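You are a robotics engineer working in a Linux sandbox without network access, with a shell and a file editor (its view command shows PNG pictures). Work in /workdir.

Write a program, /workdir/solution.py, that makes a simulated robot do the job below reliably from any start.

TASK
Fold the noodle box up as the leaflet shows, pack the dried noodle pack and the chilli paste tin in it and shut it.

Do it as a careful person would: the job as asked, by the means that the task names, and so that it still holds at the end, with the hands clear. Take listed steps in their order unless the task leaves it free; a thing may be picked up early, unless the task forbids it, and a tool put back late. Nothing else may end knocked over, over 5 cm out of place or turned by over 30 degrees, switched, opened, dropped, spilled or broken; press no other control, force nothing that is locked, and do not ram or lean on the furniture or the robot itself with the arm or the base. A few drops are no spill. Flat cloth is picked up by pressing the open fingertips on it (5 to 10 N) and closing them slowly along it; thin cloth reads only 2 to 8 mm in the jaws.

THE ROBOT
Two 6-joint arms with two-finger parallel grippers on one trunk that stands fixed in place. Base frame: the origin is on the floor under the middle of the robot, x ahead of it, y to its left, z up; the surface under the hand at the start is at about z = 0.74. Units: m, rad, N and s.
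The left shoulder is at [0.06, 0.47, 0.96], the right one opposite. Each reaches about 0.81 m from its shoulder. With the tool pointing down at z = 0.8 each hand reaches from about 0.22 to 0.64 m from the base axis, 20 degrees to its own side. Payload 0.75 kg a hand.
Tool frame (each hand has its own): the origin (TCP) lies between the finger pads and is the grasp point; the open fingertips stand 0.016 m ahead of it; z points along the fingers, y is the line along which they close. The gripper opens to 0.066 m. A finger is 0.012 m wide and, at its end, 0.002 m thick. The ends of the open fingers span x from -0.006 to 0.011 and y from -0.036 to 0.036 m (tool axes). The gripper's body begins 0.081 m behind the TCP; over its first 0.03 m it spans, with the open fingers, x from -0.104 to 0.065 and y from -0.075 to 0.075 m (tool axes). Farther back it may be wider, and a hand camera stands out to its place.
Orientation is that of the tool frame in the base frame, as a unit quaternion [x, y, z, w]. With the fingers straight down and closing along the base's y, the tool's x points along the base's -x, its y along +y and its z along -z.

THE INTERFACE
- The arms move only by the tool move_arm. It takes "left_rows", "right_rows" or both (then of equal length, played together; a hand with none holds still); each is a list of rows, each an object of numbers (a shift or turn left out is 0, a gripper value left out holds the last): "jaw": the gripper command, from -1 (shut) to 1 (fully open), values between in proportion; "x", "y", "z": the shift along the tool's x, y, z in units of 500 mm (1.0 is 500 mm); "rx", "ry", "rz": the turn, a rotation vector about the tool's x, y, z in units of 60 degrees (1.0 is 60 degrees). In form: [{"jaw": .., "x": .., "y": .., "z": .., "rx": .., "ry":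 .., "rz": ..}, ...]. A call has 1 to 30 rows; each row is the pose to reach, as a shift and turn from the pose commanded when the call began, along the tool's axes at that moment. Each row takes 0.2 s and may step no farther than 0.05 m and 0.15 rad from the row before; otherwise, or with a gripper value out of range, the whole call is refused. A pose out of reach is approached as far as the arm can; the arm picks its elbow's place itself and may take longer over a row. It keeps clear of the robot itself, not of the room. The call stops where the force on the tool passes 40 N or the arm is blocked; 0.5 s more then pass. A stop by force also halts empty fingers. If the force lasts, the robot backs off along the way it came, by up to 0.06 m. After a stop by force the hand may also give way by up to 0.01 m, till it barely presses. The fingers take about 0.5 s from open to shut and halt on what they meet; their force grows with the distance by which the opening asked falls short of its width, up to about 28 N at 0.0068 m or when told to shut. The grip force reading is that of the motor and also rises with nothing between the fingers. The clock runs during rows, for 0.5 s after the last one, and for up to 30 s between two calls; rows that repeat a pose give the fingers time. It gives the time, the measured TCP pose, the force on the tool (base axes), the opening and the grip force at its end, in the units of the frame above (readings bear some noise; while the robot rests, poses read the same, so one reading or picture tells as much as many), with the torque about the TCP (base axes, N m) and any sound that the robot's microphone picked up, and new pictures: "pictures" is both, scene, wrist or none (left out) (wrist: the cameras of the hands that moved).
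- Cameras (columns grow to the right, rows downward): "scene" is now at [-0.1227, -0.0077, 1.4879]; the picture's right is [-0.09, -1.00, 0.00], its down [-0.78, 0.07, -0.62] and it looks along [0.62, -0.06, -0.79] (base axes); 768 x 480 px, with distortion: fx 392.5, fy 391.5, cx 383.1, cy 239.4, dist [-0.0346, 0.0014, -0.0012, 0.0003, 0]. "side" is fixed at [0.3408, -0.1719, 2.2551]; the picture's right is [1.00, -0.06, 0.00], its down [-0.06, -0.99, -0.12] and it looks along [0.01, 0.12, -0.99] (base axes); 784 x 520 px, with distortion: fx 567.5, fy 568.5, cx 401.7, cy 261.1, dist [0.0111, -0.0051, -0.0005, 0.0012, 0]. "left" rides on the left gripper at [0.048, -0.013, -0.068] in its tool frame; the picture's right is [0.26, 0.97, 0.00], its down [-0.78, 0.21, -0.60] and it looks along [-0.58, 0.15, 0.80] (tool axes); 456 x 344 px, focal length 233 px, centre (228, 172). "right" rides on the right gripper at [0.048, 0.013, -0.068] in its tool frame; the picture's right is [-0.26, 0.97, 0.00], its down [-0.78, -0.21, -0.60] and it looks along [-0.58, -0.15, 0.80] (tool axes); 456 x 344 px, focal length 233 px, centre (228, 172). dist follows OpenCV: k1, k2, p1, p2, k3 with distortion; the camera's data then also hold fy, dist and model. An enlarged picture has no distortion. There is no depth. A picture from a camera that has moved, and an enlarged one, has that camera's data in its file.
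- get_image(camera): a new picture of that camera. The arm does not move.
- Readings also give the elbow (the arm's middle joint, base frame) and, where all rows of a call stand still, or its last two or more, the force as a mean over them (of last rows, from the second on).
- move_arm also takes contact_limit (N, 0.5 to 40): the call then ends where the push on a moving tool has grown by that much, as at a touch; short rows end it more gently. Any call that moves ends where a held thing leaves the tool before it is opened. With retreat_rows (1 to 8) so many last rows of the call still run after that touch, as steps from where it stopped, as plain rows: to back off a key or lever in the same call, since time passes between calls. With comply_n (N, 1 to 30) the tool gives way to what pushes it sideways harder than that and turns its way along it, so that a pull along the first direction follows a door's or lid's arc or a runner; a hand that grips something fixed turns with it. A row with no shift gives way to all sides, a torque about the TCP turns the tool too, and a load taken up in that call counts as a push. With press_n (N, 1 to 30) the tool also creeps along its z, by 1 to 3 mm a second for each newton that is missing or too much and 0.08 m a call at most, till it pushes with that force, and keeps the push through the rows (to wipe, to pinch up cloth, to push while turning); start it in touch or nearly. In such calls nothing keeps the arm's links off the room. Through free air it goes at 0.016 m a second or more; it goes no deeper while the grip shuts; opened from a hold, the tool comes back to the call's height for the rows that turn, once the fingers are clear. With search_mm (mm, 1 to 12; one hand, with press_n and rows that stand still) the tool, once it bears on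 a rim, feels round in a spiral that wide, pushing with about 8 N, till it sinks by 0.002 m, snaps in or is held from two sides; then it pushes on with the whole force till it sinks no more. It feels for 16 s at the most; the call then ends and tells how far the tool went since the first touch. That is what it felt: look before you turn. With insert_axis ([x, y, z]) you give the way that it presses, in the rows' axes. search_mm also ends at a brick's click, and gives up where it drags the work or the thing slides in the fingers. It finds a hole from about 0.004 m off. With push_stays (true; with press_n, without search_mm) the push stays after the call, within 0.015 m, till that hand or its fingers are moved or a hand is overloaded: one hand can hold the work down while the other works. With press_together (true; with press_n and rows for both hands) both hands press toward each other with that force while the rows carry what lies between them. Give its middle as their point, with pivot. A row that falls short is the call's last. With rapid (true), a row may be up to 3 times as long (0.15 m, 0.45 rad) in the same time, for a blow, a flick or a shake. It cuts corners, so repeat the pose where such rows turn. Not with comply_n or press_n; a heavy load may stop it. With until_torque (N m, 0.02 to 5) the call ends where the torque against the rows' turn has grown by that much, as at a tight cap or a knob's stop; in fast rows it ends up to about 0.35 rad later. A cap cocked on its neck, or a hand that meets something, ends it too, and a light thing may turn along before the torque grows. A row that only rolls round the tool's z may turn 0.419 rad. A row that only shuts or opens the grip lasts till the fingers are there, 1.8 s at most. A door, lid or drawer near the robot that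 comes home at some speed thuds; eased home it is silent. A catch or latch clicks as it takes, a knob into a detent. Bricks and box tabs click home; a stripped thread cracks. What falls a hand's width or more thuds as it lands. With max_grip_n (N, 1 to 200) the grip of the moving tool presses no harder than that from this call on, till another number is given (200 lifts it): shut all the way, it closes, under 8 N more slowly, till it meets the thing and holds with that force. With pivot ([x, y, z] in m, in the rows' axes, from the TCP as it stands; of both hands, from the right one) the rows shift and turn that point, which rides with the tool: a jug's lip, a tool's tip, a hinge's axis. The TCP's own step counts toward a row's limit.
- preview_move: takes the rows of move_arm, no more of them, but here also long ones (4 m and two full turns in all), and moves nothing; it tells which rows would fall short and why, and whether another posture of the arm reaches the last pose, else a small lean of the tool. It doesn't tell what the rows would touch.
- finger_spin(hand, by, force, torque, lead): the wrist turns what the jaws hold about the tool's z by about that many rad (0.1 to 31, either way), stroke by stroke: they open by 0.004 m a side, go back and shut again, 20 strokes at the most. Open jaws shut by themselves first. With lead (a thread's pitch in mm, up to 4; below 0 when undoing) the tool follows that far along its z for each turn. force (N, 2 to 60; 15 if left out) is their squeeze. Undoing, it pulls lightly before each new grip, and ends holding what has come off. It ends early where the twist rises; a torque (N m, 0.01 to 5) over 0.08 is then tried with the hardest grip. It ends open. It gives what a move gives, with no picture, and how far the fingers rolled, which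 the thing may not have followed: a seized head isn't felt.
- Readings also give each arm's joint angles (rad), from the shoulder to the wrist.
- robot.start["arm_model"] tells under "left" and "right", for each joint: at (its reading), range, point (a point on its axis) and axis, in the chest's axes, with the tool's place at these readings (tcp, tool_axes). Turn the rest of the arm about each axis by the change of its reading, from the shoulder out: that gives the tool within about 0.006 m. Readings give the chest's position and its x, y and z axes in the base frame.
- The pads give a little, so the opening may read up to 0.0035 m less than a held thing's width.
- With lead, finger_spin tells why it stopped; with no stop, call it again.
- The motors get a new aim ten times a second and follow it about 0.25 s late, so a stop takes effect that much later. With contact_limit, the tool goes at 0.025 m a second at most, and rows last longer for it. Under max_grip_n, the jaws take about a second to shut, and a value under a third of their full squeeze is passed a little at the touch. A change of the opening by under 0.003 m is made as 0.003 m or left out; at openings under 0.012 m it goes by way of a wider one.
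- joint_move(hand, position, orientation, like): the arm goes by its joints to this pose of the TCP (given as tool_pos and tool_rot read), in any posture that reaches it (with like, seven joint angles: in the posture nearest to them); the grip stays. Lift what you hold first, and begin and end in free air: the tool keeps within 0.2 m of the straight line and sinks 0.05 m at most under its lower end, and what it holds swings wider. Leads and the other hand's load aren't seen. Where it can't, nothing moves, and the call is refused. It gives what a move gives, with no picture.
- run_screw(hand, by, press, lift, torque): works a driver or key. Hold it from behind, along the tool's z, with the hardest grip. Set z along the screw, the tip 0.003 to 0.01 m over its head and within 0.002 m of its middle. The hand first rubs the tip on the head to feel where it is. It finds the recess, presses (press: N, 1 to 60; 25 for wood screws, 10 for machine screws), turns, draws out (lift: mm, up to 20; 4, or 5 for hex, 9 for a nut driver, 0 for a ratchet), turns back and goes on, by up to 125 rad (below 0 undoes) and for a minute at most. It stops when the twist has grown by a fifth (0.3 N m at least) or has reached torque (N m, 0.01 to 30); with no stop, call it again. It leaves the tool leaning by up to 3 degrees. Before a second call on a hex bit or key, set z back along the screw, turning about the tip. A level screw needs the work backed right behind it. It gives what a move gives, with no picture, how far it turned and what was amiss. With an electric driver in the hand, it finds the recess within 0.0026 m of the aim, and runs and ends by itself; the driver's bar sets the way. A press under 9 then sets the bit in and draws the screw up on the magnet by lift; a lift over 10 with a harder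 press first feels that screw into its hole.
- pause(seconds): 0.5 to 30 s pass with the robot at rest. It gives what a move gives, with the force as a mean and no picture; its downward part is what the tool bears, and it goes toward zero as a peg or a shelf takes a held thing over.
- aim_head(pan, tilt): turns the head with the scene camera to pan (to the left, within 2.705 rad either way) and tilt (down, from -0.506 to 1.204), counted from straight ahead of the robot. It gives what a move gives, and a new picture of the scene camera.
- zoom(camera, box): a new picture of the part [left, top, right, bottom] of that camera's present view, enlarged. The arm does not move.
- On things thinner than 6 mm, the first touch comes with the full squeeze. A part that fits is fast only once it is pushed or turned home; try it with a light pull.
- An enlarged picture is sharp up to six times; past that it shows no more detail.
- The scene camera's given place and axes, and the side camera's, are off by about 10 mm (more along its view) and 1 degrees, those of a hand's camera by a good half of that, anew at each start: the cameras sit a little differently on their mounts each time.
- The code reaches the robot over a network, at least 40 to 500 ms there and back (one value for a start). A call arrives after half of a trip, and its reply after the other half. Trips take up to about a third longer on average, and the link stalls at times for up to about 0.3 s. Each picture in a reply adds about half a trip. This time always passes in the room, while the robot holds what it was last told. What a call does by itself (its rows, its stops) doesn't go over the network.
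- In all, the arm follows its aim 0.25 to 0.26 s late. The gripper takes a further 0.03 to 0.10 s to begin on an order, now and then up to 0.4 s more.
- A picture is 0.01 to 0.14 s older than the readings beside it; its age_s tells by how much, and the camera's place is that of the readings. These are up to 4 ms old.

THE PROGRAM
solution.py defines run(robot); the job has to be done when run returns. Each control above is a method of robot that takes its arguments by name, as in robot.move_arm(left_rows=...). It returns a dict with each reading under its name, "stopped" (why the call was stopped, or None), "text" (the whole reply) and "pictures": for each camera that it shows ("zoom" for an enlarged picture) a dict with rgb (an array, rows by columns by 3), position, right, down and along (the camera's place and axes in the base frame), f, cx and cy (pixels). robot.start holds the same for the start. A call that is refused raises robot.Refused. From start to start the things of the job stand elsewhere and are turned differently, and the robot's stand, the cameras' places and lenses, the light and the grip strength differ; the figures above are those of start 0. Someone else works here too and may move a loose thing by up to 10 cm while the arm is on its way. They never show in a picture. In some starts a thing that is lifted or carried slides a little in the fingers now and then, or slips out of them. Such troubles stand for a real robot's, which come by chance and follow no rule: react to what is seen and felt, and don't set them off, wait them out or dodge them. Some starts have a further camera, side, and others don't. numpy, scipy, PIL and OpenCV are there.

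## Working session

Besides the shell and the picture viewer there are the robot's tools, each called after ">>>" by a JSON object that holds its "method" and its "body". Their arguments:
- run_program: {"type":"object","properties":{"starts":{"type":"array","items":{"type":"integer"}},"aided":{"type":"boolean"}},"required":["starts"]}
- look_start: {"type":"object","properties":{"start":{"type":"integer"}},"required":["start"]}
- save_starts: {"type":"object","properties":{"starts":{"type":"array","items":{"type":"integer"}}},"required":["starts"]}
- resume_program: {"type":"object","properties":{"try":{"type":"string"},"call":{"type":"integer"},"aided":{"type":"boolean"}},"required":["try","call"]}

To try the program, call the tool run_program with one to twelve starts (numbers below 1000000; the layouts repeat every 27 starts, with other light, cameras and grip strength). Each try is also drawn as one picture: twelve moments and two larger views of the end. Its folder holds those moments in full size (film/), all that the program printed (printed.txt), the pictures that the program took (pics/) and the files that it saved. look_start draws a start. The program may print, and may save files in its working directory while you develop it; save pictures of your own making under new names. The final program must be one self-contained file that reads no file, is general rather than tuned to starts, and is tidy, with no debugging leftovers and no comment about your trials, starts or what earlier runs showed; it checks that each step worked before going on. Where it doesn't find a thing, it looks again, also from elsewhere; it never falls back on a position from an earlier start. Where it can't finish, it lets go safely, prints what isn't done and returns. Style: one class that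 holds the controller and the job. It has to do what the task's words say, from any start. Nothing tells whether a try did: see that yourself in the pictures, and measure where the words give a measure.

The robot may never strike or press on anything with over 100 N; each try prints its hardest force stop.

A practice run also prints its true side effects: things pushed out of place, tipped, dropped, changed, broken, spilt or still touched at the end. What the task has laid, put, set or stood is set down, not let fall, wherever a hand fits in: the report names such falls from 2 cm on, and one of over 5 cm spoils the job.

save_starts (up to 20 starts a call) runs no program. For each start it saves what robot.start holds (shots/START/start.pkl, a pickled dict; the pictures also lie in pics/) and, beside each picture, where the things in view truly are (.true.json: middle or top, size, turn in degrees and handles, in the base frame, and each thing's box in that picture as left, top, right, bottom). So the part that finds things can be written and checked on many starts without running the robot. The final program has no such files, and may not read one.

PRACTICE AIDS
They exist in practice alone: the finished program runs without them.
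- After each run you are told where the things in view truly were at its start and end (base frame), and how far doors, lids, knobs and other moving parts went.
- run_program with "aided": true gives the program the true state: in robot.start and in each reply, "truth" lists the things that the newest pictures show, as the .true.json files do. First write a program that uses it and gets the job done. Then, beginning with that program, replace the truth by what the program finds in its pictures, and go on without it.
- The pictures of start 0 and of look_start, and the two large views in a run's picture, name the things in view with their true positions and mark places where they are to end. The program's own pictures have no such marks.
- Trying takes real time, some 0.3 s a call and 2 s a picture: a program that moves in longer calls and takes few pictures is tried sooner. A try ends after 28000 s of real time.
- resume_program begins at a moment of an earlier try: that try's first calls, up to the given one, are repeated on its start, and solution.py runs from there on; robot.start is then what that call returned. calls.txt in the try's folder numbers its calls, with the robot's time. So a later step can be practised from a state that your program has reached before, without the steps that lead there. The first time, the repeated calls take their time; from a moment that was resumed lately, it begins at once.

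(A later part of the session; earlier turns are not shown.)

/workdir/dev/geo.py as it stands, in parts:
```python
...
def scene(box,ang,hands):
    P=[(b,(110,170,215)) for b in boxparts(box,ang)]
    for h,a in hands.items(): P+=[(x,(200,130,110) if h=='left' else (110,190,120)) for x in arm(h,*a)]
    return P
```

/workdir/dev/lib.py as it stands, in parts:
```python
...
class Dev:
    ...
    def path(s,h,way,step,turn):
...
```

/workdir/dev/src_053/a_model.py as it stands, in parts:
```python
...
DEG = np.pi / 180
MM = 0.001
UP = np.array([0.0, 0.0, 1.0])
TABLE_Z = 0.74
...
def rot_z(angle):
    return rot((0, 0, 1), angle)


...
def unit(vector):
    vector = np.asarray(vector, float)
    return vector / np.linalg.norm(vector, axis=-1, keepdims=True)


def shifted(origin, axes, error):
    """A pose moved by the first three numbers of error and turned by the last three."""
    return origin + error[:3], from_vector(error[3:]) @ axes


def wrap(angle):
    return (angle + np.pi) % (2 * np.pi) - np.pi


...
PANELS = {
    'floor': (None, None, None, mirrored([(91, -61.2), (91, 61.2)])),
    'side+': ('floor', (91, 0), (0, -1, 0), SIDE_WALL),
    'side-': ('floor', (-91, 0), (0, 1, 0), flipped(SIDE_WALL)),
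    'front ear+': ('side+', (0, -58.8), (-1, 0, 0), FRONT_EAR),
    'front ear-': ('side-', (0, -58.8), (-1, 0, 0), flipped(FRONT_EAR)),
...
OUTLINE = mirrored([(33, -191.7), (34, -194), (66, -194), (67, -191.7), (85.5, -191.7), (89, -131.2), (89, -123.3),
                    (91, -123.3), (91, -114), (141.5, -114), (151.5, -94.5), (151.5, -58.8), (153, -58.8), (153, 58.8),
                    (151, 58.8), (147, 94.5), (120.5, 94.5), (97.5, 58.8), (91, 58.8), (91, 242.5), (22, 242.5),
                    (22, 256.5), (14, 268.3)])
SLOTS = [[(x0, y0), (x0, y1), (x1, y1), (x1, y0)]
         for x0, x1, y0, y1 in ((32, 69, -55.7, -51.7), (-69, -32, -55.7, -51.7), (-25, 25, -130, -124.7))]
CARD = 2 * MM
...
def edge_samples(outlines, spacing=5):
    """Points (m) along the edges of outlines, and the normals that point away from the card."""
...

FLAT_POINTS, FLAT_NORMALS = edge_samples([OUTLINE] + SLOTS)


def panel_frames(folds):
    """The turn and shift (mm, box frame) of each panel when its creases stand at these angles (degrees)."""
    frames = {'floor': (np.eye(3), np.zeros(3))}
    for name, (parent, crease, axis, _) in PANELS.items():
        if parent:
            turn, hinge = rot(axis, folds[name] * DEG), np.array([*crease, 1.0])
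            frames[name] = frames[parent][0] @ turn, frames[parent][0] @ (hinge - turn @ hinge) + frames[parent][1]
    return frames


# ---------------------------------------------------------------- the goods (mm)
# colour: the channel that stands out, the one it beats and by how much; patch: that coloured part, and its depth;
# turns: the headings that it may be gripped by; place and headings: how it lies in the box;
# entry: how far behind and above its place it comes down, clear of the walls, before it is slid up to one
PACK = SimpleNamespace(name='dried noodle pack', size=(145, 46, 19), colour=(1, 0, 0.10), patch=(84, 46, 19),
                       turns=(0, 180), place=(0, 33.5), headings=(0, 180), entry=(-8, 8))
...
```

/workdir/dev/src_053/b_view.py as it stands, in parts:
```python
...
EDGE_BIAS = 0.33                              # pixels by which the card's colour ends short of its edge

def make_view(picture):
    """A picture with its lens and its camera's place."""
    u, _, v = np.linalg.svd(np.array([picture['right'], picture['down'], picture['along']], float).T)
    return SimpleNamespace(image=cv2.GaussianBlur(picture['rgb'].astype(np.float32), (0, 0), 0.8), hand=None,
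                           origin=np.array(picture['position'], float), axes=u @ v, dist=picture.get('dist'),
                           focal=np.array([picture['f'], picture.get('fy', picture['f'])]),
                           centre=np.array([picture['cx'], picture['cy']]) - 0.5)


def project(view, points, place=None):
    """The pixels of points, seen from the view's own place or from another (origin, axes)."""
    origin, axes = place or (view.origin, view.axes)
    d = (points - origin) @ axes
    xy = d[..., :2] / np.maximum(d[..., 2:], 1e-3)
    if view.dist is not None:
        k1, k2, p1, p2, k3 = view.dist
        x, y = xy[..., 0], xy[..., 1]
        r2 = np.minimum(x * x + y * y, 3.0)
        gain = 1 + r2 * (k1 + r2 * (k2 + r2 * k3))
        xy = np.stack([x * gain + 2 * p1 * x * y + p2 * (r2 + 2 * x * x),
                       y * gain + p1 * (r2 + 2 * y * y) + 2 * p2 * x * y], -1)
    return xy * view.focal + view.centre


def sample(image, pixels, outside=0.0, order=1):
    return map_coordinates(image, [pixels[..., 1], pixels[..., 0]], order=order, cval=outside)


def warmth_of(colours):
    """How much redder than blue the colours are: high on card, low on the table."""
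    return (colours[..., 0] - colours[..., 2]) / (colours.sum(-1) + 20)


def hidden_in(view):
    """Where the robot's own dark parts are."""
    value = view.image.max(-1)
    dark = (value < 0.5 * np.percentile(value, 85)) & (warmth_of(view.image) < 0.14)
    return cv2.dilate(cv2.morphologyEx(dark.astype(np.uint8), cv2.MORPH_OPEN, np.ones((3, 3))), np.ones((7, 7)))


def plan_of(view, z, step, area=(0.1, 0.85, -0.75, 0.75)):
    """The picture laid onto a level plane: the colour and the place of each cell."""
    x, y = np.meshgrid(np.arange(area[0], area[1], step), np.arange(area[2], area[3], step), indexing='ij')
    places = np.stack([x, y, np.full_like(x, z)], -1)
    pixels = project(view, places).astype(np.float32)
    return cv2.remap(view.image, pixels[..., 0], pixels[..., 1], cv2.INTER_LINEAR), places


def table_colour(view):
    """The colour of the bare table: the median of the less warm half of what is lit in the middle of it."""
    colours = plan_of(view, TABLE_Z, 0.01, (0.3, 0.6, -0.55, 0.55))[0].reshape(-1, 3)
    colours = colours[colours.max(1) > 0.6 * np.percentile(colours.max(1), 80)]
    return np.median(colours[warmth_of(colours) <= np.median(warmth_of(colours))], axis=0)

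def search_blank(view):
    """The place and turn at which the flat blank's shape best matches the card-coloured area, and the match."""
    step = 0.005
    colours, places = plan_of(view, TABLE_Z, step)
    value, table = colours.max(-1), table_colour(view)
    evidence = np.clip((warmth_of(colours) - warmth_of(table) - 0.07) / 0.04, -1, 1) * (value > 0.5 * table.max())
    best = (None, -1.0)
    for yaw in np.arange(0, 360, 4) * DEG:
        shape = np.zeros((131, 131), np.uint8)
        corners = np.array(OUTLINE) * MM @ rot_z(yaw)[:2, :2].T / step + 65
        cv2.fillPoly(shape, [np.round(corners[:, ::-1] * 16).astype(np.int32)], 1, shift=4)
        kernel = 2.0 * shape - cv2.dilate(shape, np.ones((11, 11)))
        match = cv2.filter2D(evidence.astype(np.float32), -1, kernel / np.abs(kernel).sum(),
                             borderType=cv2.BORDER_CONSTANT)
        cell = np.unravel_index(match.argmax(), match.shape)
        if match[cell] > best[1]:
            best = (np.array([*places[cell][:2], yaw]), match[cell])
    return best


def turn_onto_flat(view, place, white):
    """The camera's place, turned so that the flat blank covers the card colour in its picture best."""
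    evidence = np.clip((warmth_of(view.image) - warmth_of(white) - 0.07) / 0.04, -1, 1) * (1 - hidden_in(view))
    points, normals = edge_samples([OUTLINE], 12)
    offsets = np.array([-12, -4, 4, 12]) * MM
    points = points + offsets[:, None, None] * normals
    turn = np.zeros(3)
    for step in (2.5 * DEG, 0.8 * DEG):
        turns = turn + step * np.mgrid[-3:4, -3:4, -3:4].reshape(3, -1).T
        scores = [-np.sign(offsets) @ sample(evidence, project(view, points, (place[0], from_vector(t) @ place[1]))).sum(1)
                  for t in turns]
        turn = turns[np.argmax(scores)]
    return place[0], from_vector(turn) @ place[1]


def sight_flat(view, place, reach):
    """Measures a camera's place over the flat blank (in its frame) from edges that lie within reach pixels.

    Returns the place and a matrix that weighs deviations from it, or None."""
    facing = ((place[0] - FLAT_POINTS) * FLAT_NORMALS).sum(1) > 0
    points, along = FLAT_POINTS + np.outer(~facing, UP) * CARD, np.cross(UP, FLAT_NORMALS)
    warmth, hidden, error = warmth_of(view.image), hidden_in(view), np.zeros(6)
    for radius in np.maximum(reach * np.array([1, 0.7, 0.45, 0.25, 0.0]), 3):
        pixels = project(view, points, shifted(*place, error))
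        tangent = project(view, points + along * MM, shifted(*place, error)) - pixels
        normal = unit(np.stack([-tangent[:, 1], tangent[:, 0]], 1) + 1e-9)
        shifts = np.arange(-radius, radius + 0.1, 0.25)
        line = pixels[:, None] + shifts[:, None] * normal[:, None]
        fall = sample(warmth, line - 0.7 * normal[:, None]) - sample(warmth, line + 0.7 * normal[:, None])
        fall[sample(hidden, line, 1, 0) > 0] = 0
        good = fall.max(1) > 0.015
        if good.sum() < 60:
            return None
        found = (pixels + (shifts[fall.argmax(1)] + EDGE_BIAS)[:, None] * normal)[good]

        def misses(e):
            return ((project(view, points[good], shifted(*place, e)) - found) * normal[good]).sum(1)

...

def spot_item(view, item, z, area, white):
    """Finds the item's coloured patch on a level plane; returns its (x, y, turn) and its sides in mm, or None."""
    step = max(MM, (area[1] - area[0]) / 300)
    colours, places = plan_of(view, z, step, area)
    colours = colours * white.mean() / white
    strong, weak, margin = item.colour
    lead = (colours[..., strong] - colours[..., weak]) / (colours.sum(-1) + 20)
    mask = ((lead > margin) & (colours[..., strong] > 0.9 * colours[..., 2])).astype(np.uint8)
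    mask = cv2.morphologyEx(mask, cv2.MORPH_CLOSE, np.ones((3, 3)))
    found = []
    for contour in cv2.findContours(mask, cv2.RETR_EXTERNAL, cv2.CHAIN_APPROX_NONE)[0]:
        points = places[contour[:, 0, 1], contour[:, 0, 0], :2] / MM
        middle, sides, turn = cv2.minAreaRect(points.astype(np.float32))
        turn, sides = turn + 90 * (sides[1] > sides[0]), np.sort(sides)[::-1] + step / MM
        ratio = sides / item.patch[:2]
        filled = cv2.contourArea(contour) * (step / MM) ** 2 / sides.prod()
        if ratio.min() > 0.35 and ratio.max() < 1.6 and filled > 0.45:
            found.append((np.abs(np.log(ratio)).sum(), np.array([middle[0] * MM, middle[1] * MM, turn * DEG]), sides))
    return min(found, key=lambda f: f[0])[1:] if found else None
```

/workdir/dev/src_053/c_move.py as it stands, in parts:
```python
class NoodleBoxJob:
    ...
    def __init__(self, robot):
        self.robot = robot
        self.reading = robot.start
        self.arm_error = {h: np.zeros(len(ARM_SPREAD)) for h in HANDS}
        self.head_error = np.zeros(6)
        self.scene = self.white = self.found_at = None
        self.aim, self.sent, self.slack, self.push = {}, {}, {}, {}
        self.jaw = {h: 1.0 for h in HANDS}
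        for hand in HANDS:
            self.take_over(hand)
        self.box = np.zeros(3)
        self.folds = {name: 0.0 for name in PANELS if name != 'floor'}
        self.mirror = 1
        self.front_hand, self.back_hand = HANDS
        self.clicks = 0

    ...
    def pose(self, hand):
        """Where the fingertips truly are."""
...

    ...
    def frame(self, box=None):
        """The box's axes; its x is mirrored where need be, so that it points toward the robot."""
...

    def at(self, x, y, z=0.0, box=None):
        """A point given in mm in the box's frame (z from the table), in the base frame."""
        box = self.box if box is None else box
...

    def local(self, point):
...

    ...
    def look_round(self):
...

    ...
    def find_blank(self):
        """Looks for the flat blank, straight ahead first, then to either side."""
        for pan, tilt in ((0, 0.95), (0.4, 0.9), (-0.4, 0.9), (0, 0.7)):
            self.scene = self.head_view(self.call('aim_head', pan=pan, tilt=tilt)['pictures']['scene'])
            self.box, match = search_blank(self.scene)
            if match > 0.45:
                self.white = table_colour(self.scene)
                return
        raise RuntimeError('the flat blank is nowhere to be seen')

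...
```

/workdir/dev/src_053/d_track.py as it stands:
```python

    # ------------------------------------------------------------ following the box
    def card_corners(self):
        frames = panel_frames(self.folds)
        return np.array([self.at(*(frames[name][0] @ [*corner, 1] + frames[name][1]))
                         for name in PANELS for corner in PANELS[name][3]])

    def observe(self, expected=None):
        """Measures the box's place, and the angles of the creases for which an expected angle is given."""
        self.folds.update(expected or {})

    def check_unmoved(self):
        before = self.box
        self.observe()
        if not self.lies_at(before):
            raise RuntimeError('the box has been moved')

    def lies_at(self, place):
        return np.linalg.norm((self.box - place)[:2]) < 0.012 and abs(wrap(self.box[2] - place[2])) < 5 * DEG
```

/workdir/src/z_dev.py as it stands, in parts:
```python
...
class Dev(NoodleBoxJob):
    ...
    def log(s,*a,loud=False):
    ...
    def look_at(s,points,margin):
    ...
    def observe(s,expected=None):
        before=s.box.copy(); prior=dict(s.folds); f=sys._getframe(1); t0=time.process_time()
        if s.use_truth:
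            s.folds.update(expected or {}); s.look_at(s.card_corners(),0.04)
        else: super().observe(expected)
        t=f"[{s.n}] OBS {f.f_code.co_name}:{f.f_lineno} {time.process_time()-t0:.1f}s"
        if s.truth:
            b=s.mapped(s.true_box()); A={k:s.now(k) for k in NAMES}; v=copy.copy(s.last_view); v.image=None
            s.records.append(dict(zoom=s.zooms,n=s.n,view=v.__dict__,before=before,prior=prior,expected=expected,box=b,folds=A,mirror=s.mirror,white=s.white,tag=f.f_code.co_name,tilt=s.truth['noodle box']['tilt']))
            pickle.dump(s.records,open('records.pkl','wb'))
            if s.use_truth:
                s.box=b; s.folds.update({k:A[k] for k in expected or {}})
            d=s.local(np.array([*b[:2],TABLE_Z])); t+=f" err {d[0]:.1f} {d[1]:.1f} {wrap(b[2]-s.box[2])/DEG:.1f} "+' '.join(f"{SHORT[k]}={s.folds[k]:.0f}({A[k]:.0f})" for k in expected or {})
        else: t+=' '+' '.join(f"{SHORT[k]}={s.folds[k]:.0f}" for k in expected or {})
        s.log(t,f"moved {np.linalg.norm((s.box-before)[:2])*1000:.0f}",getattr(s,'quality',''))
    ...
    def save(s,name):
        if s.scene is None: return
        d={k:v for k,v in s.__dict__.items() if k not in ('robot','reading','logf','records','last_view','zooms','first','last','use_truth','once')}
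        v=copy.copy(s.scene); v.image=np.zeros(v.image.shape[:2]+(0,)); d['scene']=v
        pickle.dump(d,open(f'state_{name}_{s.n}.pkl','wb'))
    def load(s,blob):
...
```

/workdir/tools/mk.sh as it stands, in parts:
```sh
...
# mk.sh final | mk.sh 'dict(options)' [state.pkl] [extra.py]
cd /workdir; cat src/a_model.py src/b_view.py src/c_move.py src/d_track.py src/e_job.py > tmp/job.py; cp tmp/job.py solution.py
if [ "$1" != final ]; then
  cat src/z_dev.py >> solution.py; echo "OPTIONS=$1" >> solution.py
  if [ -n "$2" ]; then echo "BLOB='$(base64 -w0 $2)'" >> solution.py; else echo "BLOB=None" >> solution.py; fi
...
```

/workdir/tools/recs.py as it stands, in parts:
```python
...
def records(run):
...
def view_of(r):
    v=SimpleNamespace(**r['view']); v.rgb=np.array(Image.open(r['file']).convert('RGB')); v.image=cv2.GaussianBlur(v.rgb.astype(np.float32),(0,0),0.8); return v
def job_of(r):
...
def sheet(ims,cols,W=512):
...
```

View /workdir/tmp/sheet.jpg

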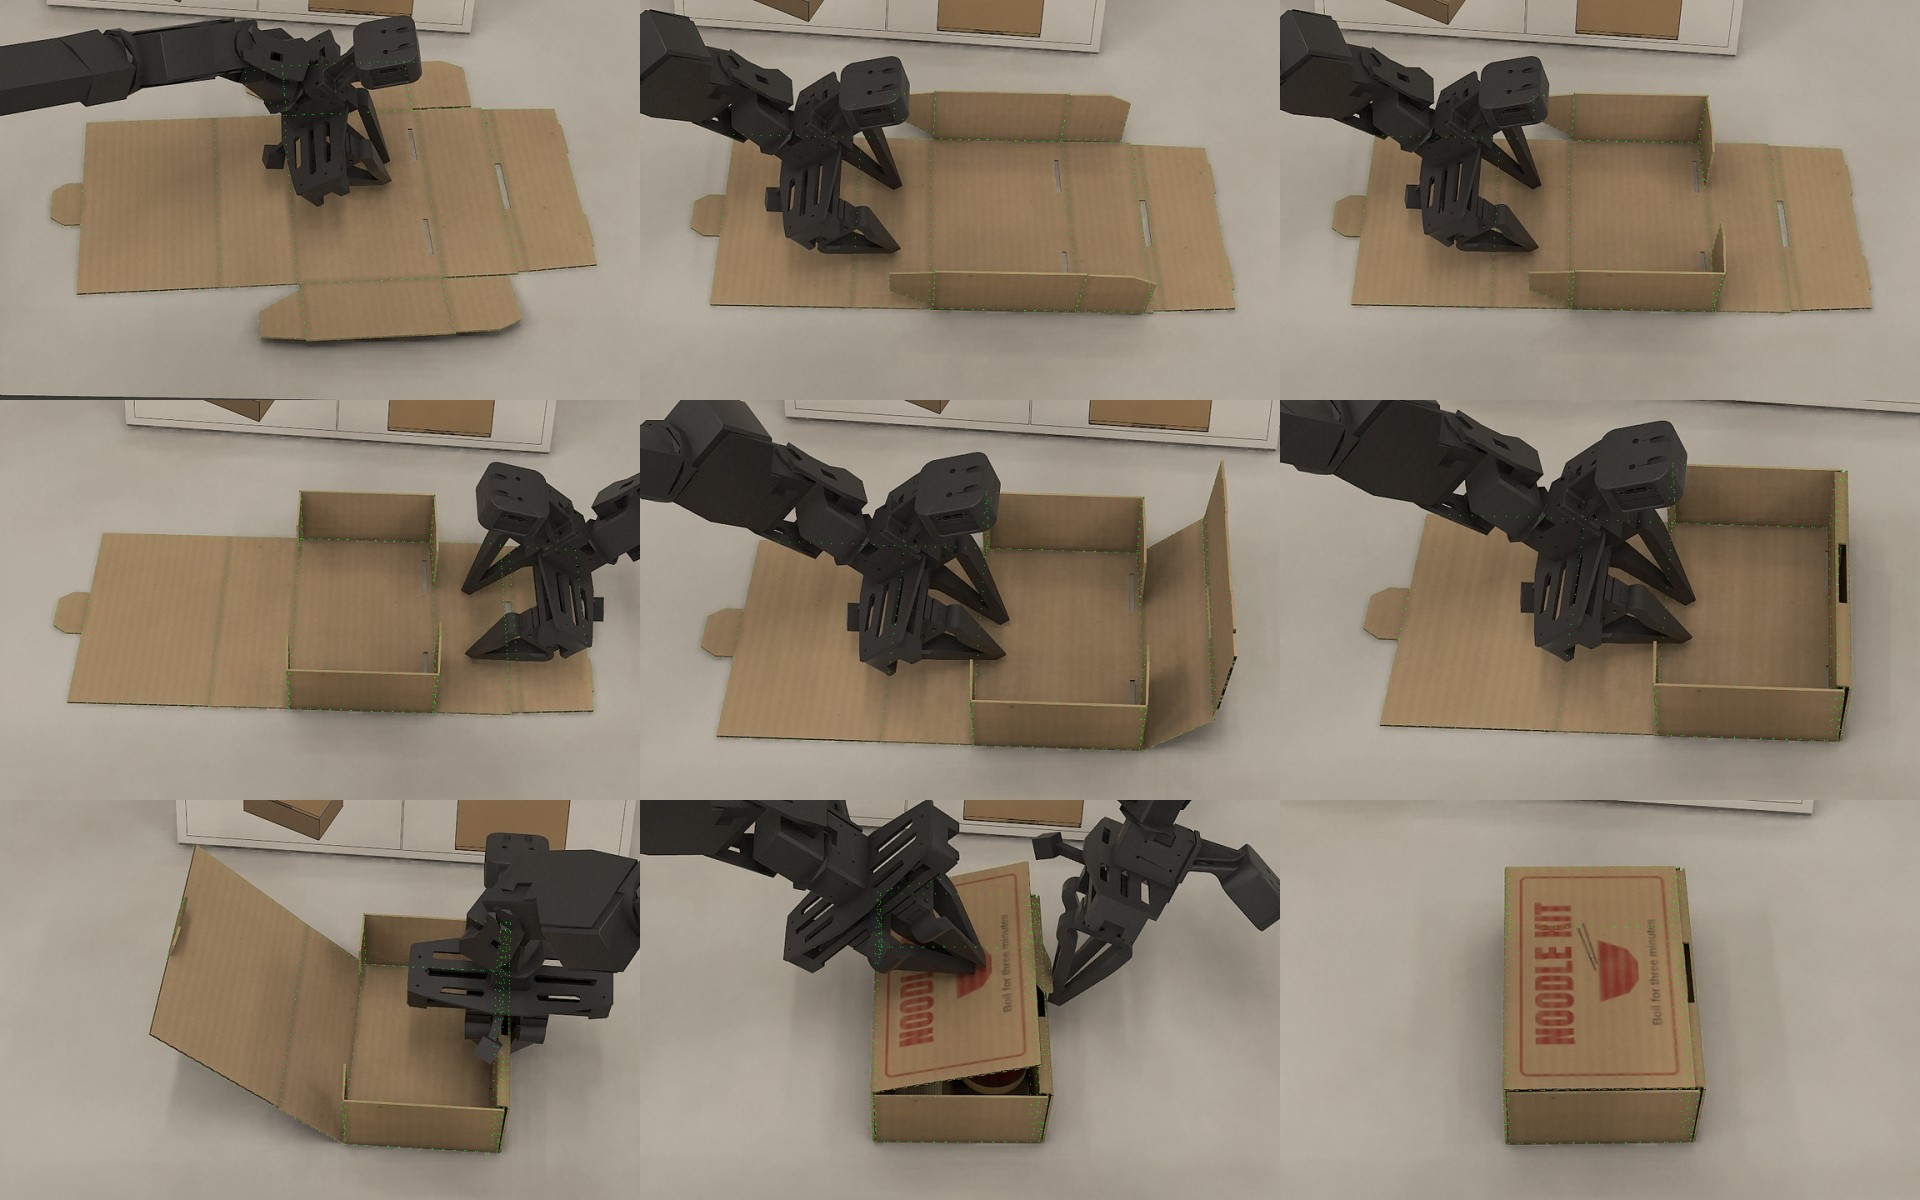

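```bash
cd /workdir; python3 - <<'E'
p='src/a_model.py'; s=open(p).read()
s=s.replace('''FLAT_POINTS, FLAT_NORMALS = edge_samples([OUTLINE] + SLOTS)
''','''def inside(corners, points):
    """Which points lie in a convex polygon."""
    sides, offsets = np.roll(corners, -1, axis=0) - corners, points[:, None] - corners
    cross = sides[:, 0] * offsets[..., 1] - sides[:, 1] * offsets[..., 0]
    return (cross > 0).all(1) | (cross < 0).all(1)


def carried_by(name):
    """A panel and all that hang on it."""
    return [name] + [n for child, (parent, *_) in PANELS.items() if parent == name for n in carried_by(child)]


FLAT_POINTS, FLAT_NORMALS = edge_samples([OUTLINE] + SLOTS)
EDGE_POINTS, EDGE_NORMALS = edge_samples([outline for *_, outline in PANELS.values()])
EDGE_PANEL = np.repeat(list(PANELS), [len(edge_samples([outline])[0]) for *_, outline in PANELS.values()])
EDGE_IS_CUT = ~np.any([inside(np.array(outline, float), (EDGE_POINTS / MM + EDGE_NORMALS)[:, :2])
                       for *_, outline in PANELS.values()], axis=0)
''')
open(p,'w').write(s)

p='src/b_view.py'; s=open(p).read()
s=s.replace('''def search_blank(view):
    """The place and turn at which the flat blank's shape best matches the card-coloured area, and the match."""
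''','''def search_card(view, shapes):
    """Matches shapes (for each turn, polygons on the table) to the card-coloured area; returns the best place and match."""
''')
s=s.replace('''    for yaw in np.arange(0, 360, 4) * DEG:
        shape = np.zeros((131, 131), np.uint8)
        corners = np.array(OUTLINE) * MM @ rot_z(yaw)[:2, :2].T / step + 65
        cv2.fillPoly(shape, [np.round(corners[:, ::-1] * 16).astype(np.int32)], 1, shift=4)
''','''    for yaw, polygons in shapes.items():
        shape = np.zeros((131, 131), np.uint8)
        for corners in polygons:
            cv2.fillPoly(shape, [np.round((corners[:, ::-1] / step + 65) * 16).astype(np.int32)], 1, shift=4)
''')
s=s.replace('''def sight_flat(view, place, reach):''','''def find_rims(view, pixels, normal, radius):
    """Where the card's colour ends within radius of each pixel, along its outward normal, and whether it does."""
    shifts = np.arange(-radius, radius + 0.1, 0.25)
    line = pixels[:, None] + shifts[:, None] * normal[:, None]
    fall = sample(view.warmth, line - 0.7 * normal[:, None]) - sample(view.warmth, line + 0.7 * normal[:, None])
    fall[sample(view.hidden, line, 1, 0) > 0] = 0
    return pixels + (shifts[fall.argmax(1)] + EDGE_BIAS)[:, None] * normal, fall.max(1) > 0.015


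def sight_flat(view, place, reach):''')
s=s.replace('''    warmth, hidden, error = warmth_of(view.image), hidden_in(view), np.zeros(6)
''','''    error = np.zeros(6)
''')
a=s.index("        shifts = np.arange(-radius, radius + 0.1, 0.25)\n        line = pixels[:, None] + shifts[:, None] * normal[:, None]\n        fall = sample(warmth"); b=s.index("        def misses(e):")
s=s[:a]+'''        found, good = find_rims(view, pixels, normal, radius)
        if good.sum() < 60:
            return None

'''+s[b:]
s=s.replace("shifted(*place, e)) - found) * normal[good])","shifted(*place, e)) - found[good]) * normal[good])")
s=s.replace("np.clip((warmth_of(view.image) - warmth_of(white) - 0.07) / 0.04, -1, 1) * (1 - hidden_in(view))","np.clip((view.warmth - warmth_of(white) - 0.07) / 0.04, -1, 1) * (1 - view.hidden)")
a=s.index("def make_view"); b=s.index("def project")
c=s.index("def warmth_of"); d=s.index("def plan_of")
s=s[:a]+'''def warmth_of(colours):
    """How much redder than blue the colours are: high on card, low on the table."""
    return (colours[..., 0] - colours[..., 2]) / (colours.sum(-1) + 20)


def layers_of(rgb):
    """A picture smoothed, its warmth, its log brightness and where the robot's own dark parts hide things."""
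    image = cv2.GaussianBlur(rgb.astype(np.float32), (0, 0), 0.8)
    value, warmth = image.max(-1), warmth_of(image)
    dark = ((value < 0.5 * np.percentile(value, 85)) & (warmth < 0.14)).astype(np.uint8)
    return dict(image=image, warmth=warmth, light=np.log(image.sum(-1) + 20),
                hidden=cv2.dilate(cv2.morphologyEx(dark, cv2.MORPH_OPEN, np.ones((3, 3))), np.ones((7, 7))))


def make_view(picture):
    """A picture with its lens and its camera's place."""
    u, _, v = np.linalg.svd(np.array([picture['right'], picture['down'], picture['along']], float).T)
    return SimpleNamespace(**layers_of(picture['rgb']), hand=None,
                           origin=np.array(picture['position'], float), axes=u @ v, dist=picture.get('dist'),
                           focal=np.array([picture['f'], picture.get('fy', picture['f'])]),
                           centre=np.array([picture['cx'], picture['cy']]) - 0.5)


'''+s[b:c]+s[d:]
s=s.replace('''def spot_item(view''','''def card_edges(view, poses):
    """The edges that panels at these poses show in a view. Rims are those with no card behind them."""
    axes, origins = (np.array([poses[name][i] for name in EDGE_PANEL]) for i in (0, 1))

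    def placed(points):
        return np.einsum('nij,nj->ni', axes, points + CARD / 2 * UP) + origins

    points = placed(EDGE_POINTS)
    pixels = project(view, points)
    along, out, thick = (project(view, placed(EDGE_POINTS + way * MM)) - pixels
                         for way in (np.cross(UP, EDGE_NORMALS), EDGE_NORMALS, UP))
    normal = unit(np.stack([-along[:, 1], along[:, 0]], 1) + 1e-9)
    normal *= np.sign((normal * out).sum(1, keepdims=True))
    scale = view.focal[0] * MM / np.linalg.norm(points.mean(0) - view.origin)
    seen, rim = sample(view.hidden, pixels, 1, 0) == 0, np.ones(len(points), bool)
    for name, (turn, origin) in poses.items():
        corners = project(view, corners_of(name, turn, origin))
        depth = CARD / 2 - (points - origin) @ turn[:, 2]
        seen &= ~(inside(corners, pixels) & (depth * np.sign((view.origin - origin) @ turn[:, 2]) > CARD / 4))
        rim &= ~(inside(corners, pixels + 0.7 * scale * normal) | inside(corners, pixels + 4 * scale * normal))
    spread = np.abs((normal * thick).sum(1, keepdims=True)) * normal * rim[:, None]
    return SimpleNamespace(points=points, pixels=pixels + spread, normal=normal, scale=scale, rim=seen & rim,
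                           ridge=seen & ~rim & EDGE_IS_CUT, length=np.linalg.norm(along, axis=1) / scale)


def edge_evidence(view, edges):
    """How well each edge shows: rims as an end of the card's colour, cut edges over card as a bright line."""
    def across(layer, distance):
        return sample(layer, edges.pixels + distance * edges.normal)

    fall = across(view.warmth, -1.3) - across(view.warmth, 0.7)
    ridge = across(view.light, 0) - (across(view.light, -2.5 * edges.scale) + across(view.light, 2.5 * edges.scale)) / 2
    return edges.length * (edges.rim * (np.tanh(np.maximum(fall, 0) / 0.06) - 0.4) +
                           edges.ridge * (np.tanh(np.maximum(ridge, 0) / 0.1) - 0.2))


def spot_item(view''')
open(p,'w').write(s)

p='src/a_model.py'; s=open(p).read()
s=s.replace('''    return frames

''','''    return frames


def corners_of(name, axes, origin):
    """The corners of a panel at this pose."""
    return np.array([[x * MM, y * MM, CARD / 2] for x, y in PANELS[name][3]]) @ axes.T + origin

''')
open(p,'w').write(s)

p='src/c_move.py'; s=open(p).read()
s=s.replace('''            self.box, match = search_blank(self.scene)
            if match > 0.45:''','''            if self.search_box(180) > 0.45:''')
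open(p,'w').write(s)

open('src/d_track.py','w').write('''
    # ------------------------------------------------------------ following the box
    def panel_poses(self, box=None):
        return {name: (self.frame(box) @ turn, self.at(*shift, box)) for name, (turn, shift) in panel_frames(self.folds).items()}

    def card_corners(self):
        return np.vstack([corners_of(name, *pose) for name, pose in self.panel_poses().items()])

    def search_box(self, turned):
        """Looks for the box as it is folded now, anywhere and turned by up to so many degrees; returns the match."""
        eye, shapes = self.scene.origin, {}
        for yaw in self.box[2] + np.arange(-turned, turned, 4) * DEG:
            rays = [corners_of(name, *pose) - eye for name, pose in self.panel_poses([*self.box[:2], yaw]).items()]
            shapes[wrap(yaw)] = [(eye + ray * (TABLE_Z - eye[2]) / ray[:, 2:])[:, :2] - self.box[:2] for ray in rays]
        self.box, match = search_card(self.scene, shapes)
        return match

    def fit_place(self, view, reach):
        """Fits the box's place to its rims, which lie within reach pixels; returns the share of them that it meets."""
        for radius in np.maximum(reach * np.array([1, 0.6, 0.3, 0]), 4):
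            edges = card_edges(view, self.panel_poses())
            points, pixels, normal = edges.points[edges.rim], edges.pixels[edges.rim], edges.normal[edges.rim]
            found, good = find_rims(view, pixels, normal, radius)
            if good.sum() < 25:
                return 0.0
            ways = (MM * np.eye(3)[0], MM * np.eye(3)[1], 0.01 * np.cross(UP, points - self.at(0, 0)))
            slopes = np.stack([((project(view, points + way) - project(view, points)) * normal).sum(1) for way in ways], 1)
            slopes, misses = slopes[good], ((found - pixels) * normal).sum(1)[good]
            step = least_squares(lambda s: np.r_[slopes @ s - misses, 0.3 * s], np.zeros(3), loss='cauchy',
                                 f_scale=radius / 4).x
            self.box = self.box + step * [MM, MM, 0.01]
        return np.sum(np.abs(slopes @ step - misses) < 1 + edges.scale) / len(points)

    def fit_fold(self, view, name):
        """Turns a crease of the model to the angle at which the edges that it carries show best."""
        expected, own = self.folds[name], np.isin(EDGE_PANEL, carried_by(name))

        def score(angle):
            self.folds[name] = angle
            evidence = edge_evidence(view, card_edges(view, self.panel_poses()))
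            return evidence[own].sum() - min(abs(angle - expected) / 20, 2)

        best = max(np.arange(-3, 112, 1.5), key=score)
        self.folds[name] = max(best + np.arange(-1, 1.1, 0.5), key=score)

    def observe(self, expected=None):
        """Measures the box's place, and the angles of the creases for which an expected angle is given."""
        before = self.box
        for _ in range(3):
            self.folds.update(expected or {})
            view = self.look_at(self.card_corners(), 0.04)
            self.fit_place(view, 28)
            for name in expected or {}:
                self.fit_fold(view, name)
            self.quality = self.fit_place(view, 7)
            if self.quality > 0.6:
                return
            self.look_round()
            self.search_box(48)
        self.box = before
        raise RuntimeError('the box does not look as it should')

    def check_unmoved(self):
        before = self.box
        self.observe()
        if not self.lies_at(before):
            raise RuntimeError('the box has been moved')

    def lies_at(self, place):
        return np.linalg.norm((self.box - place)[:2]) < 0.012 and abs(wrap(self.box[2] - place[2])) < 5 * DEG
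''')

p='src/z_dev.py'; s=open(p).read()
s=s.replace("v=copy.copy(s.last_view); v.image=None","v=copy.copy(s.last_view); v.image=v.warmth=v.light=v.hidden=None")
s=s.replace("v.image=np.zeros(v.image.shape[:2]+(0,)); d['scene']=v","v.image=np.zeros(v.image.shape[:2]+(0,)); v.warmth=v.light=v.hidden=None; d['scene']=v")
open(p,'w').write(s)
p='tools/recs.py'; s=open(p).read()
s=s.replace("v.image=cv2.GaussianBlur(v.rgb.astype(np.float32),(0,0),0.8); return v","v.__dict__.update(layers_of(v.rgb)); return v")
open(p,'w').write(s)
E
tools/mk.sh 'dict()'
cat > tools/ttest.py <<'E'
"""ttest.py run... : replays observe() on recorded zooms."""
import sys,time; sys.path.insert(0,'/workdir/tools')
from recs import *
from multiprocessing import Pool
SH={'side-':'S-','side+':'S+','front ear-':'F-','front ear+':'F+','back ear-':'B-','back ear+':'B+','front':'FW','top':'WT','inner':'IW','back':'BW','lid':'LID','tongue':'TG'}
def one(r):
    J=job_of(r); v=view_of(r); t=time.time(); rng=np.random.default_rng(r['n']); J.box=J.box+rng.uniform(-1,1,3)*[.008,.008,.03]
    e=r['expected'] or {}; J.folds.update(e); J.fit_place(v,28)
    for n in e: J.fit_fold(v,n)
    q=J.fit_place(v,7); d=J.local(np.array([*r['box'][:2],TABLE_Z]))
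    return dict(run=r['run'],i=r['i'],tag=r['tag'],q=q,d=np.array([d[0],d[1],wrap(r['box'][2]-J.box[2])/DEG]),A={n:(J.folds[n],r['folds'][n]) for n in e},t=time.time()-t,box=J.box,folds=J.folds,tilt=r['tilt'])
if __name__=='__main__':
    R=[]
    for run in sys.argv[1:]:
        X=records(run); last=None; k=0
        for i,r in enumerate(X):
            r['i']=i; key=(r['tag'],str(r['expected']),round(sum(r['prior'].values())/30)); k=k+1 if key==last else 0; last=key
            if k<3 and not(r['expected'] and len(r['expected'])>5) and i<110: R.append(r)
    O=Pool(2).map(one,R); pickle.dump(O,open('tmp/tt.pkl','wb'))
    D=np.array([o['d'] for o in O]); print(len(O),'median |err|',np.median(abs(D),0).round(2),'95%',np.percentile(abs(D),95,0).round(2),'q 5%',np.percentile([o['q'] for o in O],[1,5,50]).round(2),'time',max(o['t'] for o in O))
    E={}
    for o in O:
        for n,(a,b) in o['A'].items(): E.setdefault(SH[n]+('hi' if b>60 else 'lo'),[]).append(a-b)
    print(' '.join(f"{k}:{len(v)}:{np.median(v):.1f}/{np.abs(v).max():.0f}" for k,v in sorted(E.items())))
    bad=[o for o in O if o['q']<0.65 or abs(o['d'][:2]).max()>2.5 or abs(o['d'][2])>1.3 or any(abs(a-b)>4 for n,(a,b) in o['A'].items() if n not in('top','inner'))]
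    print('bad',len(bad))
    for o in bad[:25]: print(o['run'],o['i'],o['tag'],'q%.2f'%o['q'],o['d'].round(1),' '.join(f"{SH[n]}={a:.0f}({b:.0f})" for n,(a,b) in o['A'].items()),o['tilt'] or '')
E
time python3 tools/ttest.py runs/053_start{27,36,43,44,49,48,52,28} runs/056_start48
```

```text
321 median |err| [0.35 0.32 0.09] 95% [0.95 2.52 0.76] q 5% [0.49 0.57 0.95] time 2.753035068511963
B+hi:5:-1.1/2 B-hi:5:-0.5/1 BWhi:8:-0.4/1 BWlo:4:-1.1/1 F+hi:5:2.6/3 F-hi:5:-0.5/1 FWhi:5:0.0/0 FWlo:7:-4.4/5 IWhi:7:-5.9/17 IWlo:5:4.6/6 LIDhi:12:-1.8/4 S+hi:6:0.0/0 S+lo:9:-0.2/1 S-hi:6:0.2/1 S-lo:59:0.0/0 TGhi:4:0.4/2 TGlo:3:66.2/66 WThi:5:3.1/18 WTlo:7:2.8/12
bad 32
053_start27 34 fold_front q0.84 [0.4 0.5 0.1] FW=38(44) WT=40(38) IW=10(4) 
053_start27 38 raise_lid q0.72 [0.5 2.6 1.3] BW=44(45) 1
053_start27 42 pack q0.51 [0.4 0.3 0.1]  
053_start27 43 check_unmoved q0.52 [0.4 0.3 0. ]  
053_start27 44 pack q0.53 [0.4 0.4 0. ]  
053_start27 45 check_unmoved q0.51 [0.4 0.4 0. ]  
053_start36 29 fold_front q0.87 [ 0.8 -0.5 -0.1] FW=40(44) WT=40(37) IW=10(5) 
053_start36 34 raise_lid q0.63 [ 1.   1.1 -1.8] BW=44(45) 1
053_start36 38 pack q0.49 [-0.8 -4.2  2.2]  
053_start36 39 check_unmoved q0.49 [-1.  -4.1  2.2]  
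053_start36 40 pack q0.53 [-0.2 -4.7  1.9]  
053_start36 41 check_unmoved q0.51 [-0.6 -4.7  2. ]  
053_start36 44 shut q0.60 [ 0.4 -0.4  0. ] BW=90(90) LID=94(90) 
053_start43 38 fold_front q0.88 [ 0.8 -0.6 -0.3] FW=40(44) WT=40(37) IW=10(6) 
053_start43 46 pack q0.89 [-0.5 -2.5  0.1]  
053_start43 47 check_unmoved q0.87 [-0.5 -2.5  0.1]  
053_start43 50 shut q0.57 [ 0.7 -0.4 -0.1] BW=90(90) LID=70(71) 
053_start43 52 shut q0.62 [-0.7 -0.7  0.3] BW=90(90) LID=93(90) 
053_start44 49 raise_lid q0.63 [ 0.4 65.5 -0.1] TG=67(1) 
053_start44 50 raise_lid q0.64 [ 0.2 67.7 -0.1] TG=67(1) 
053_start44 51 raise_lid q0.55 [ 0.8 28.6 -0.2] TG=67(1) 
053_start44 53 check_unmoved q0.13 [  4.4  14.6 -17.5]  15
053_start44 55 check_unmoved q0.09 [ -0.3   7.8 -24.5]  14
053_start44 57 check_unmoved q0.16 [ -7.5  -8.8 -25. ]  15
053_start49 29 fold_front q0.87 [-0.7  0.4  0.2] FW=40(44) WT=40(37) IW=10(6) 
real	1m34.513s
user	2m55.908s
sys	0m1.092s
```

```bash
cd /workdir; cat > tmp/v.py <<'E'
import sys; sys.path.insert(0,'tools')
from recs import *
O={(o['run'],o['i']):o for o in pickle.load(open('tmp/tt.pkl','rb'))}; ims=[]
def show(run,i):
    r=records('runs/'+run)[i]; o=O[run,i]; v=view_of(r); J=job_of(r); J.box=o['box']; J.folds=o['folds']
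    e=card_edges(v,J.panel_poses()); im=(255*(v.rgb[...,::-1]/255.)**0.8).astype(np.uint8).copy(); ev=edge_evidence(v,e)
    for p,a,b,x in zip(e.pixels,e.rim,e.ridge,ev):
        if a or b: cv2.circle(im,tuple(np.int32(p+.5)),1,((0,255,0) if x>0 else (0,0,255)) if a else ((255,255,0) if x>0 else (255,0,255)),-1)
    print(run,i,{k:(round(o['folds'][k]),round(r['folds'][k],1)) for k in ('back','lid','tongue','front')}); ims.append(im)
for a in eval(sys.argv[1]): show(*a)
sheet(ims,2,768)
E
python3 tmp/v.py "[('053_start27',42),('053_start36',38),('053_start36',44),('053_start43',50)]"
```

```text
053_start27 42 {'back': (45, 33.1), 'lid': (0, 0.8), 'tongue': (68, 67.5), 'front': (89, 88.9)}
053_start36 38 {'back': (45, 39.1), 'lid': (0, 0.9), 'tongue': (67, 66.9), 'front': (86, 88.8)}
053_start36 44 {'back': (90, 90.4), 'lid': (94, 89.6), 'tongue': (84, 82.0), 'front': (86, 89.1)}
053_start43 50 {'back': (90, 90.4), 'lid': (70, 71.1), 'tongue': (67, 71.3), 'front': (86, 88.7)}
```

View /workdir/tmp/sheet.jpg

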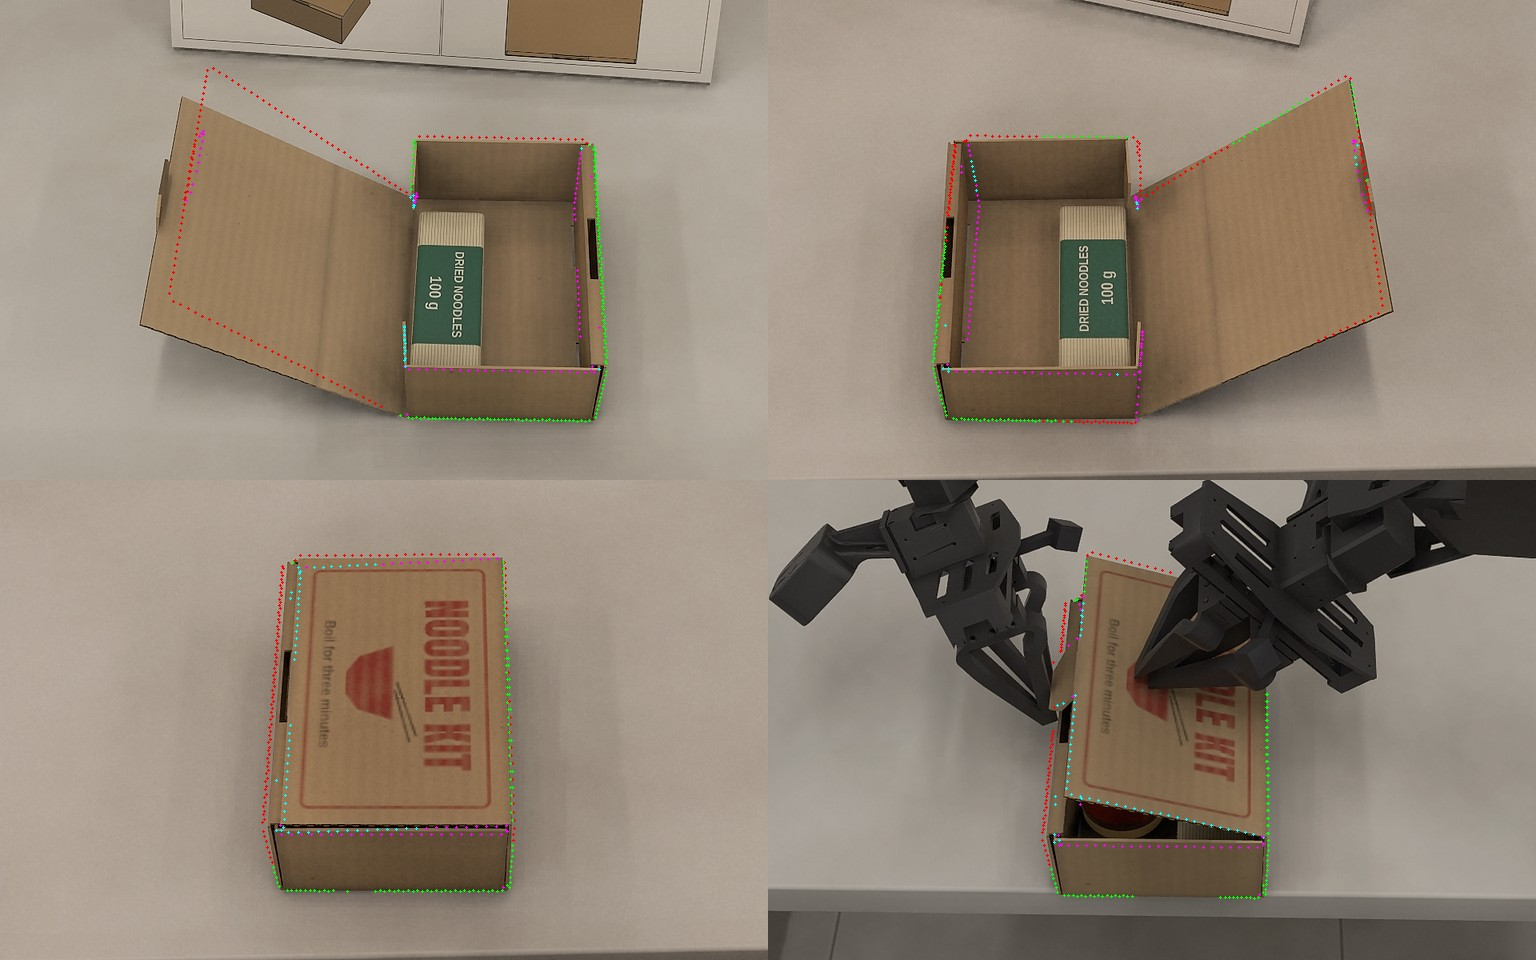

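```bash
cd /workdir; for s in 27 36 43 49; do grep -E "BW=|STAGE [789]" runs/053_start$s/log.txt | sed -E 's/ [lr] -?[0-9]+ -?[0-9]+ -?[0-9.]+ e -?[0-9]+ -?[0-9]+ -?[0-9]+ g[0-9]+//g; s/ F [0-9]+ [0-9]+$//' | awk '/STAGE 7/{f=1} f' | head -14 | cut -c1-100 | tail -9; echo; done; python3 - <<'E'
import sys; sys.path.insert(0,'tools')
from recs import *
for s in (27,36,43,49):
    R=records(f'runs/053_start{s}')
    for i in (-12,-8,-1): print(s,R[i]['tag'][:6],' '.join(f"{v:.0f}" for v in R[i]['folds'].values()))
print(list(R[0]['folds']))
E
```

```text
[337] raise_back:1078 |box -0 -1 -0.6 tilt 1 B+=87 BW=45 LID=1.2
[339] OBS raise_lid:1092 0.0s err 0.0 0.0 0.0 BW=45(45) moved 1 
[340] raise_lid:1095 |box 0 0 0.0 BW=43
[342] STAGE 8 packing the noodles and the tin
[363] carry:1244 |box 0 1 0.3 BW=33
[382] STAGE 9 shutting the lid
[385] shut:1121 |box 1 -14 -0.9 tilt 14 B+=85 BW=45
[387] shut:1122 |box -3 1 0.6 B-=90 B+=90 BW=90 LID=72 TG=75
[388] OBS shut:1125 0.0s err 0.0 0.0 0.0 BW=90(90) LID=72(72) moved 3 

[347] raise_back:1078 |box 1 -2 0.0 tilt 1 B+=86 BW=45 LID=1.4
[349] OBS raise_lid:1092 0.0s err 0.0 0.0 0.0 BW=45(45) moved 2 
[350] raise_lid:1095 |box 0 0 0.0 BW=43
[352] STAGE 8 packing the noodles and the tin
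[375] carry:1244 |box -0 1 0.3 BW=39
[395] STAGE 9 shutting the lid
[400] shut:1122 |box -1 1 0.3 B-=90 B+=90 BW=90 LID=72 TG=73
[401] OBS shut:1125 0.0s err 0.0 0.0 0.0 BW=90(90) LID=72(72) moved 1 
[411] OBS shut:1140 0.0s err 0.0 0.0 0.0 BW=90(90) LID=90(90) moved 0 

[407] raise_back:1076 |box -1 -2 -0.6 tilt 1 BW=88 LID=9
[409] raise_back:1078 |box -1 -3 -0.6 BW=44 LID=0.9
[411] OBS raise_lid:1092 0.0s err 0.0 0.0 0.0 BW=44(44) moved 3 
[414] STAGE 8 packing the noodles and the tin
[418] slide_tray:809 |box 2 -1 -0.8 BW=43
[456] STAGE 9 shutting the lid
[461] shut:1122 |box 0 -1 0.3 B-=90 B+=90 BW=90 LID=71 TG=71
[462] OBS shut:1125 0.0s err 0.0 0.0 0.0 BW=90(90) LID=71(71) moved 1 
[472] OBS shut:1140 0.0s err 0.0 0.0 0.0 BW=90(90) LID=90(90) moved 1 

[312] raise_back:1078 |box 0 -2 -1.3 tilt 1 B-=86 B+=86 BW=44 LID=1.0
[314] OBS raise_lid:1092 0.0s err 0.0 0.0 0.0 BW=44(44) moved 2 
[315] raise_lid:1095 |box 0 -1 -0.3 BW=43
[317] STAGE 8 packing the noodles and the tin
[338] carry:1244 |box 1 6 -0.3 BW=40
[357] STAGE 9 shutting the lid
[362] shut:1122 |box -1 2 0.3 B-=90 B+=90 BW=90 LID=72 TG=69
[363] OBS shut:1125 0.0s err 0.0 0.0 0.0 BW=90(90) LID=72(72) moved 2 
[373] OBS shut:1140 0.0s err 0.0 0.0 0.0 BW=90(90) LID=90(90) moved 0 

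27 raise_ 89 89 90 90 89 86 88 86 95 -0 1 68
27 check_ 89 89 90 90 89 86 89 87 94 42 1 68
27 shut 89 89 90 90 90 90 89 92 90 90 90 82
36 raise_ 88 88 91 90 88 86 88 86 96 -1 1 67
36 check_ 89 89 92 92 88 86 89 86 95 42 1 67
36 shut 89 89 92 92 91 91 89 88 94 90 90 82
43 raise_ 88 88 90 92 88 86 88 85 96 -0 1 67
43 check_ 89 89 92 92 88 87 89 86 95 43 1 67
43 shut 89 89 92 92 90 90 89 89 92 90 90 82
49 raise_ 88 88 90 90 86 86 88 86 96 -0 1 68
49 check_ 89 89 92 92 86 86 89 86 95 42 0 67
49 shut 89 89 92 92 92 92 89 88 93 90 90 82
['side-', 'side+', 'front ear-', 'front ear+', 'back ear-', 'back ear+', 'front', 'top', 'inner', 'back', 'lid', 'tongue']
```

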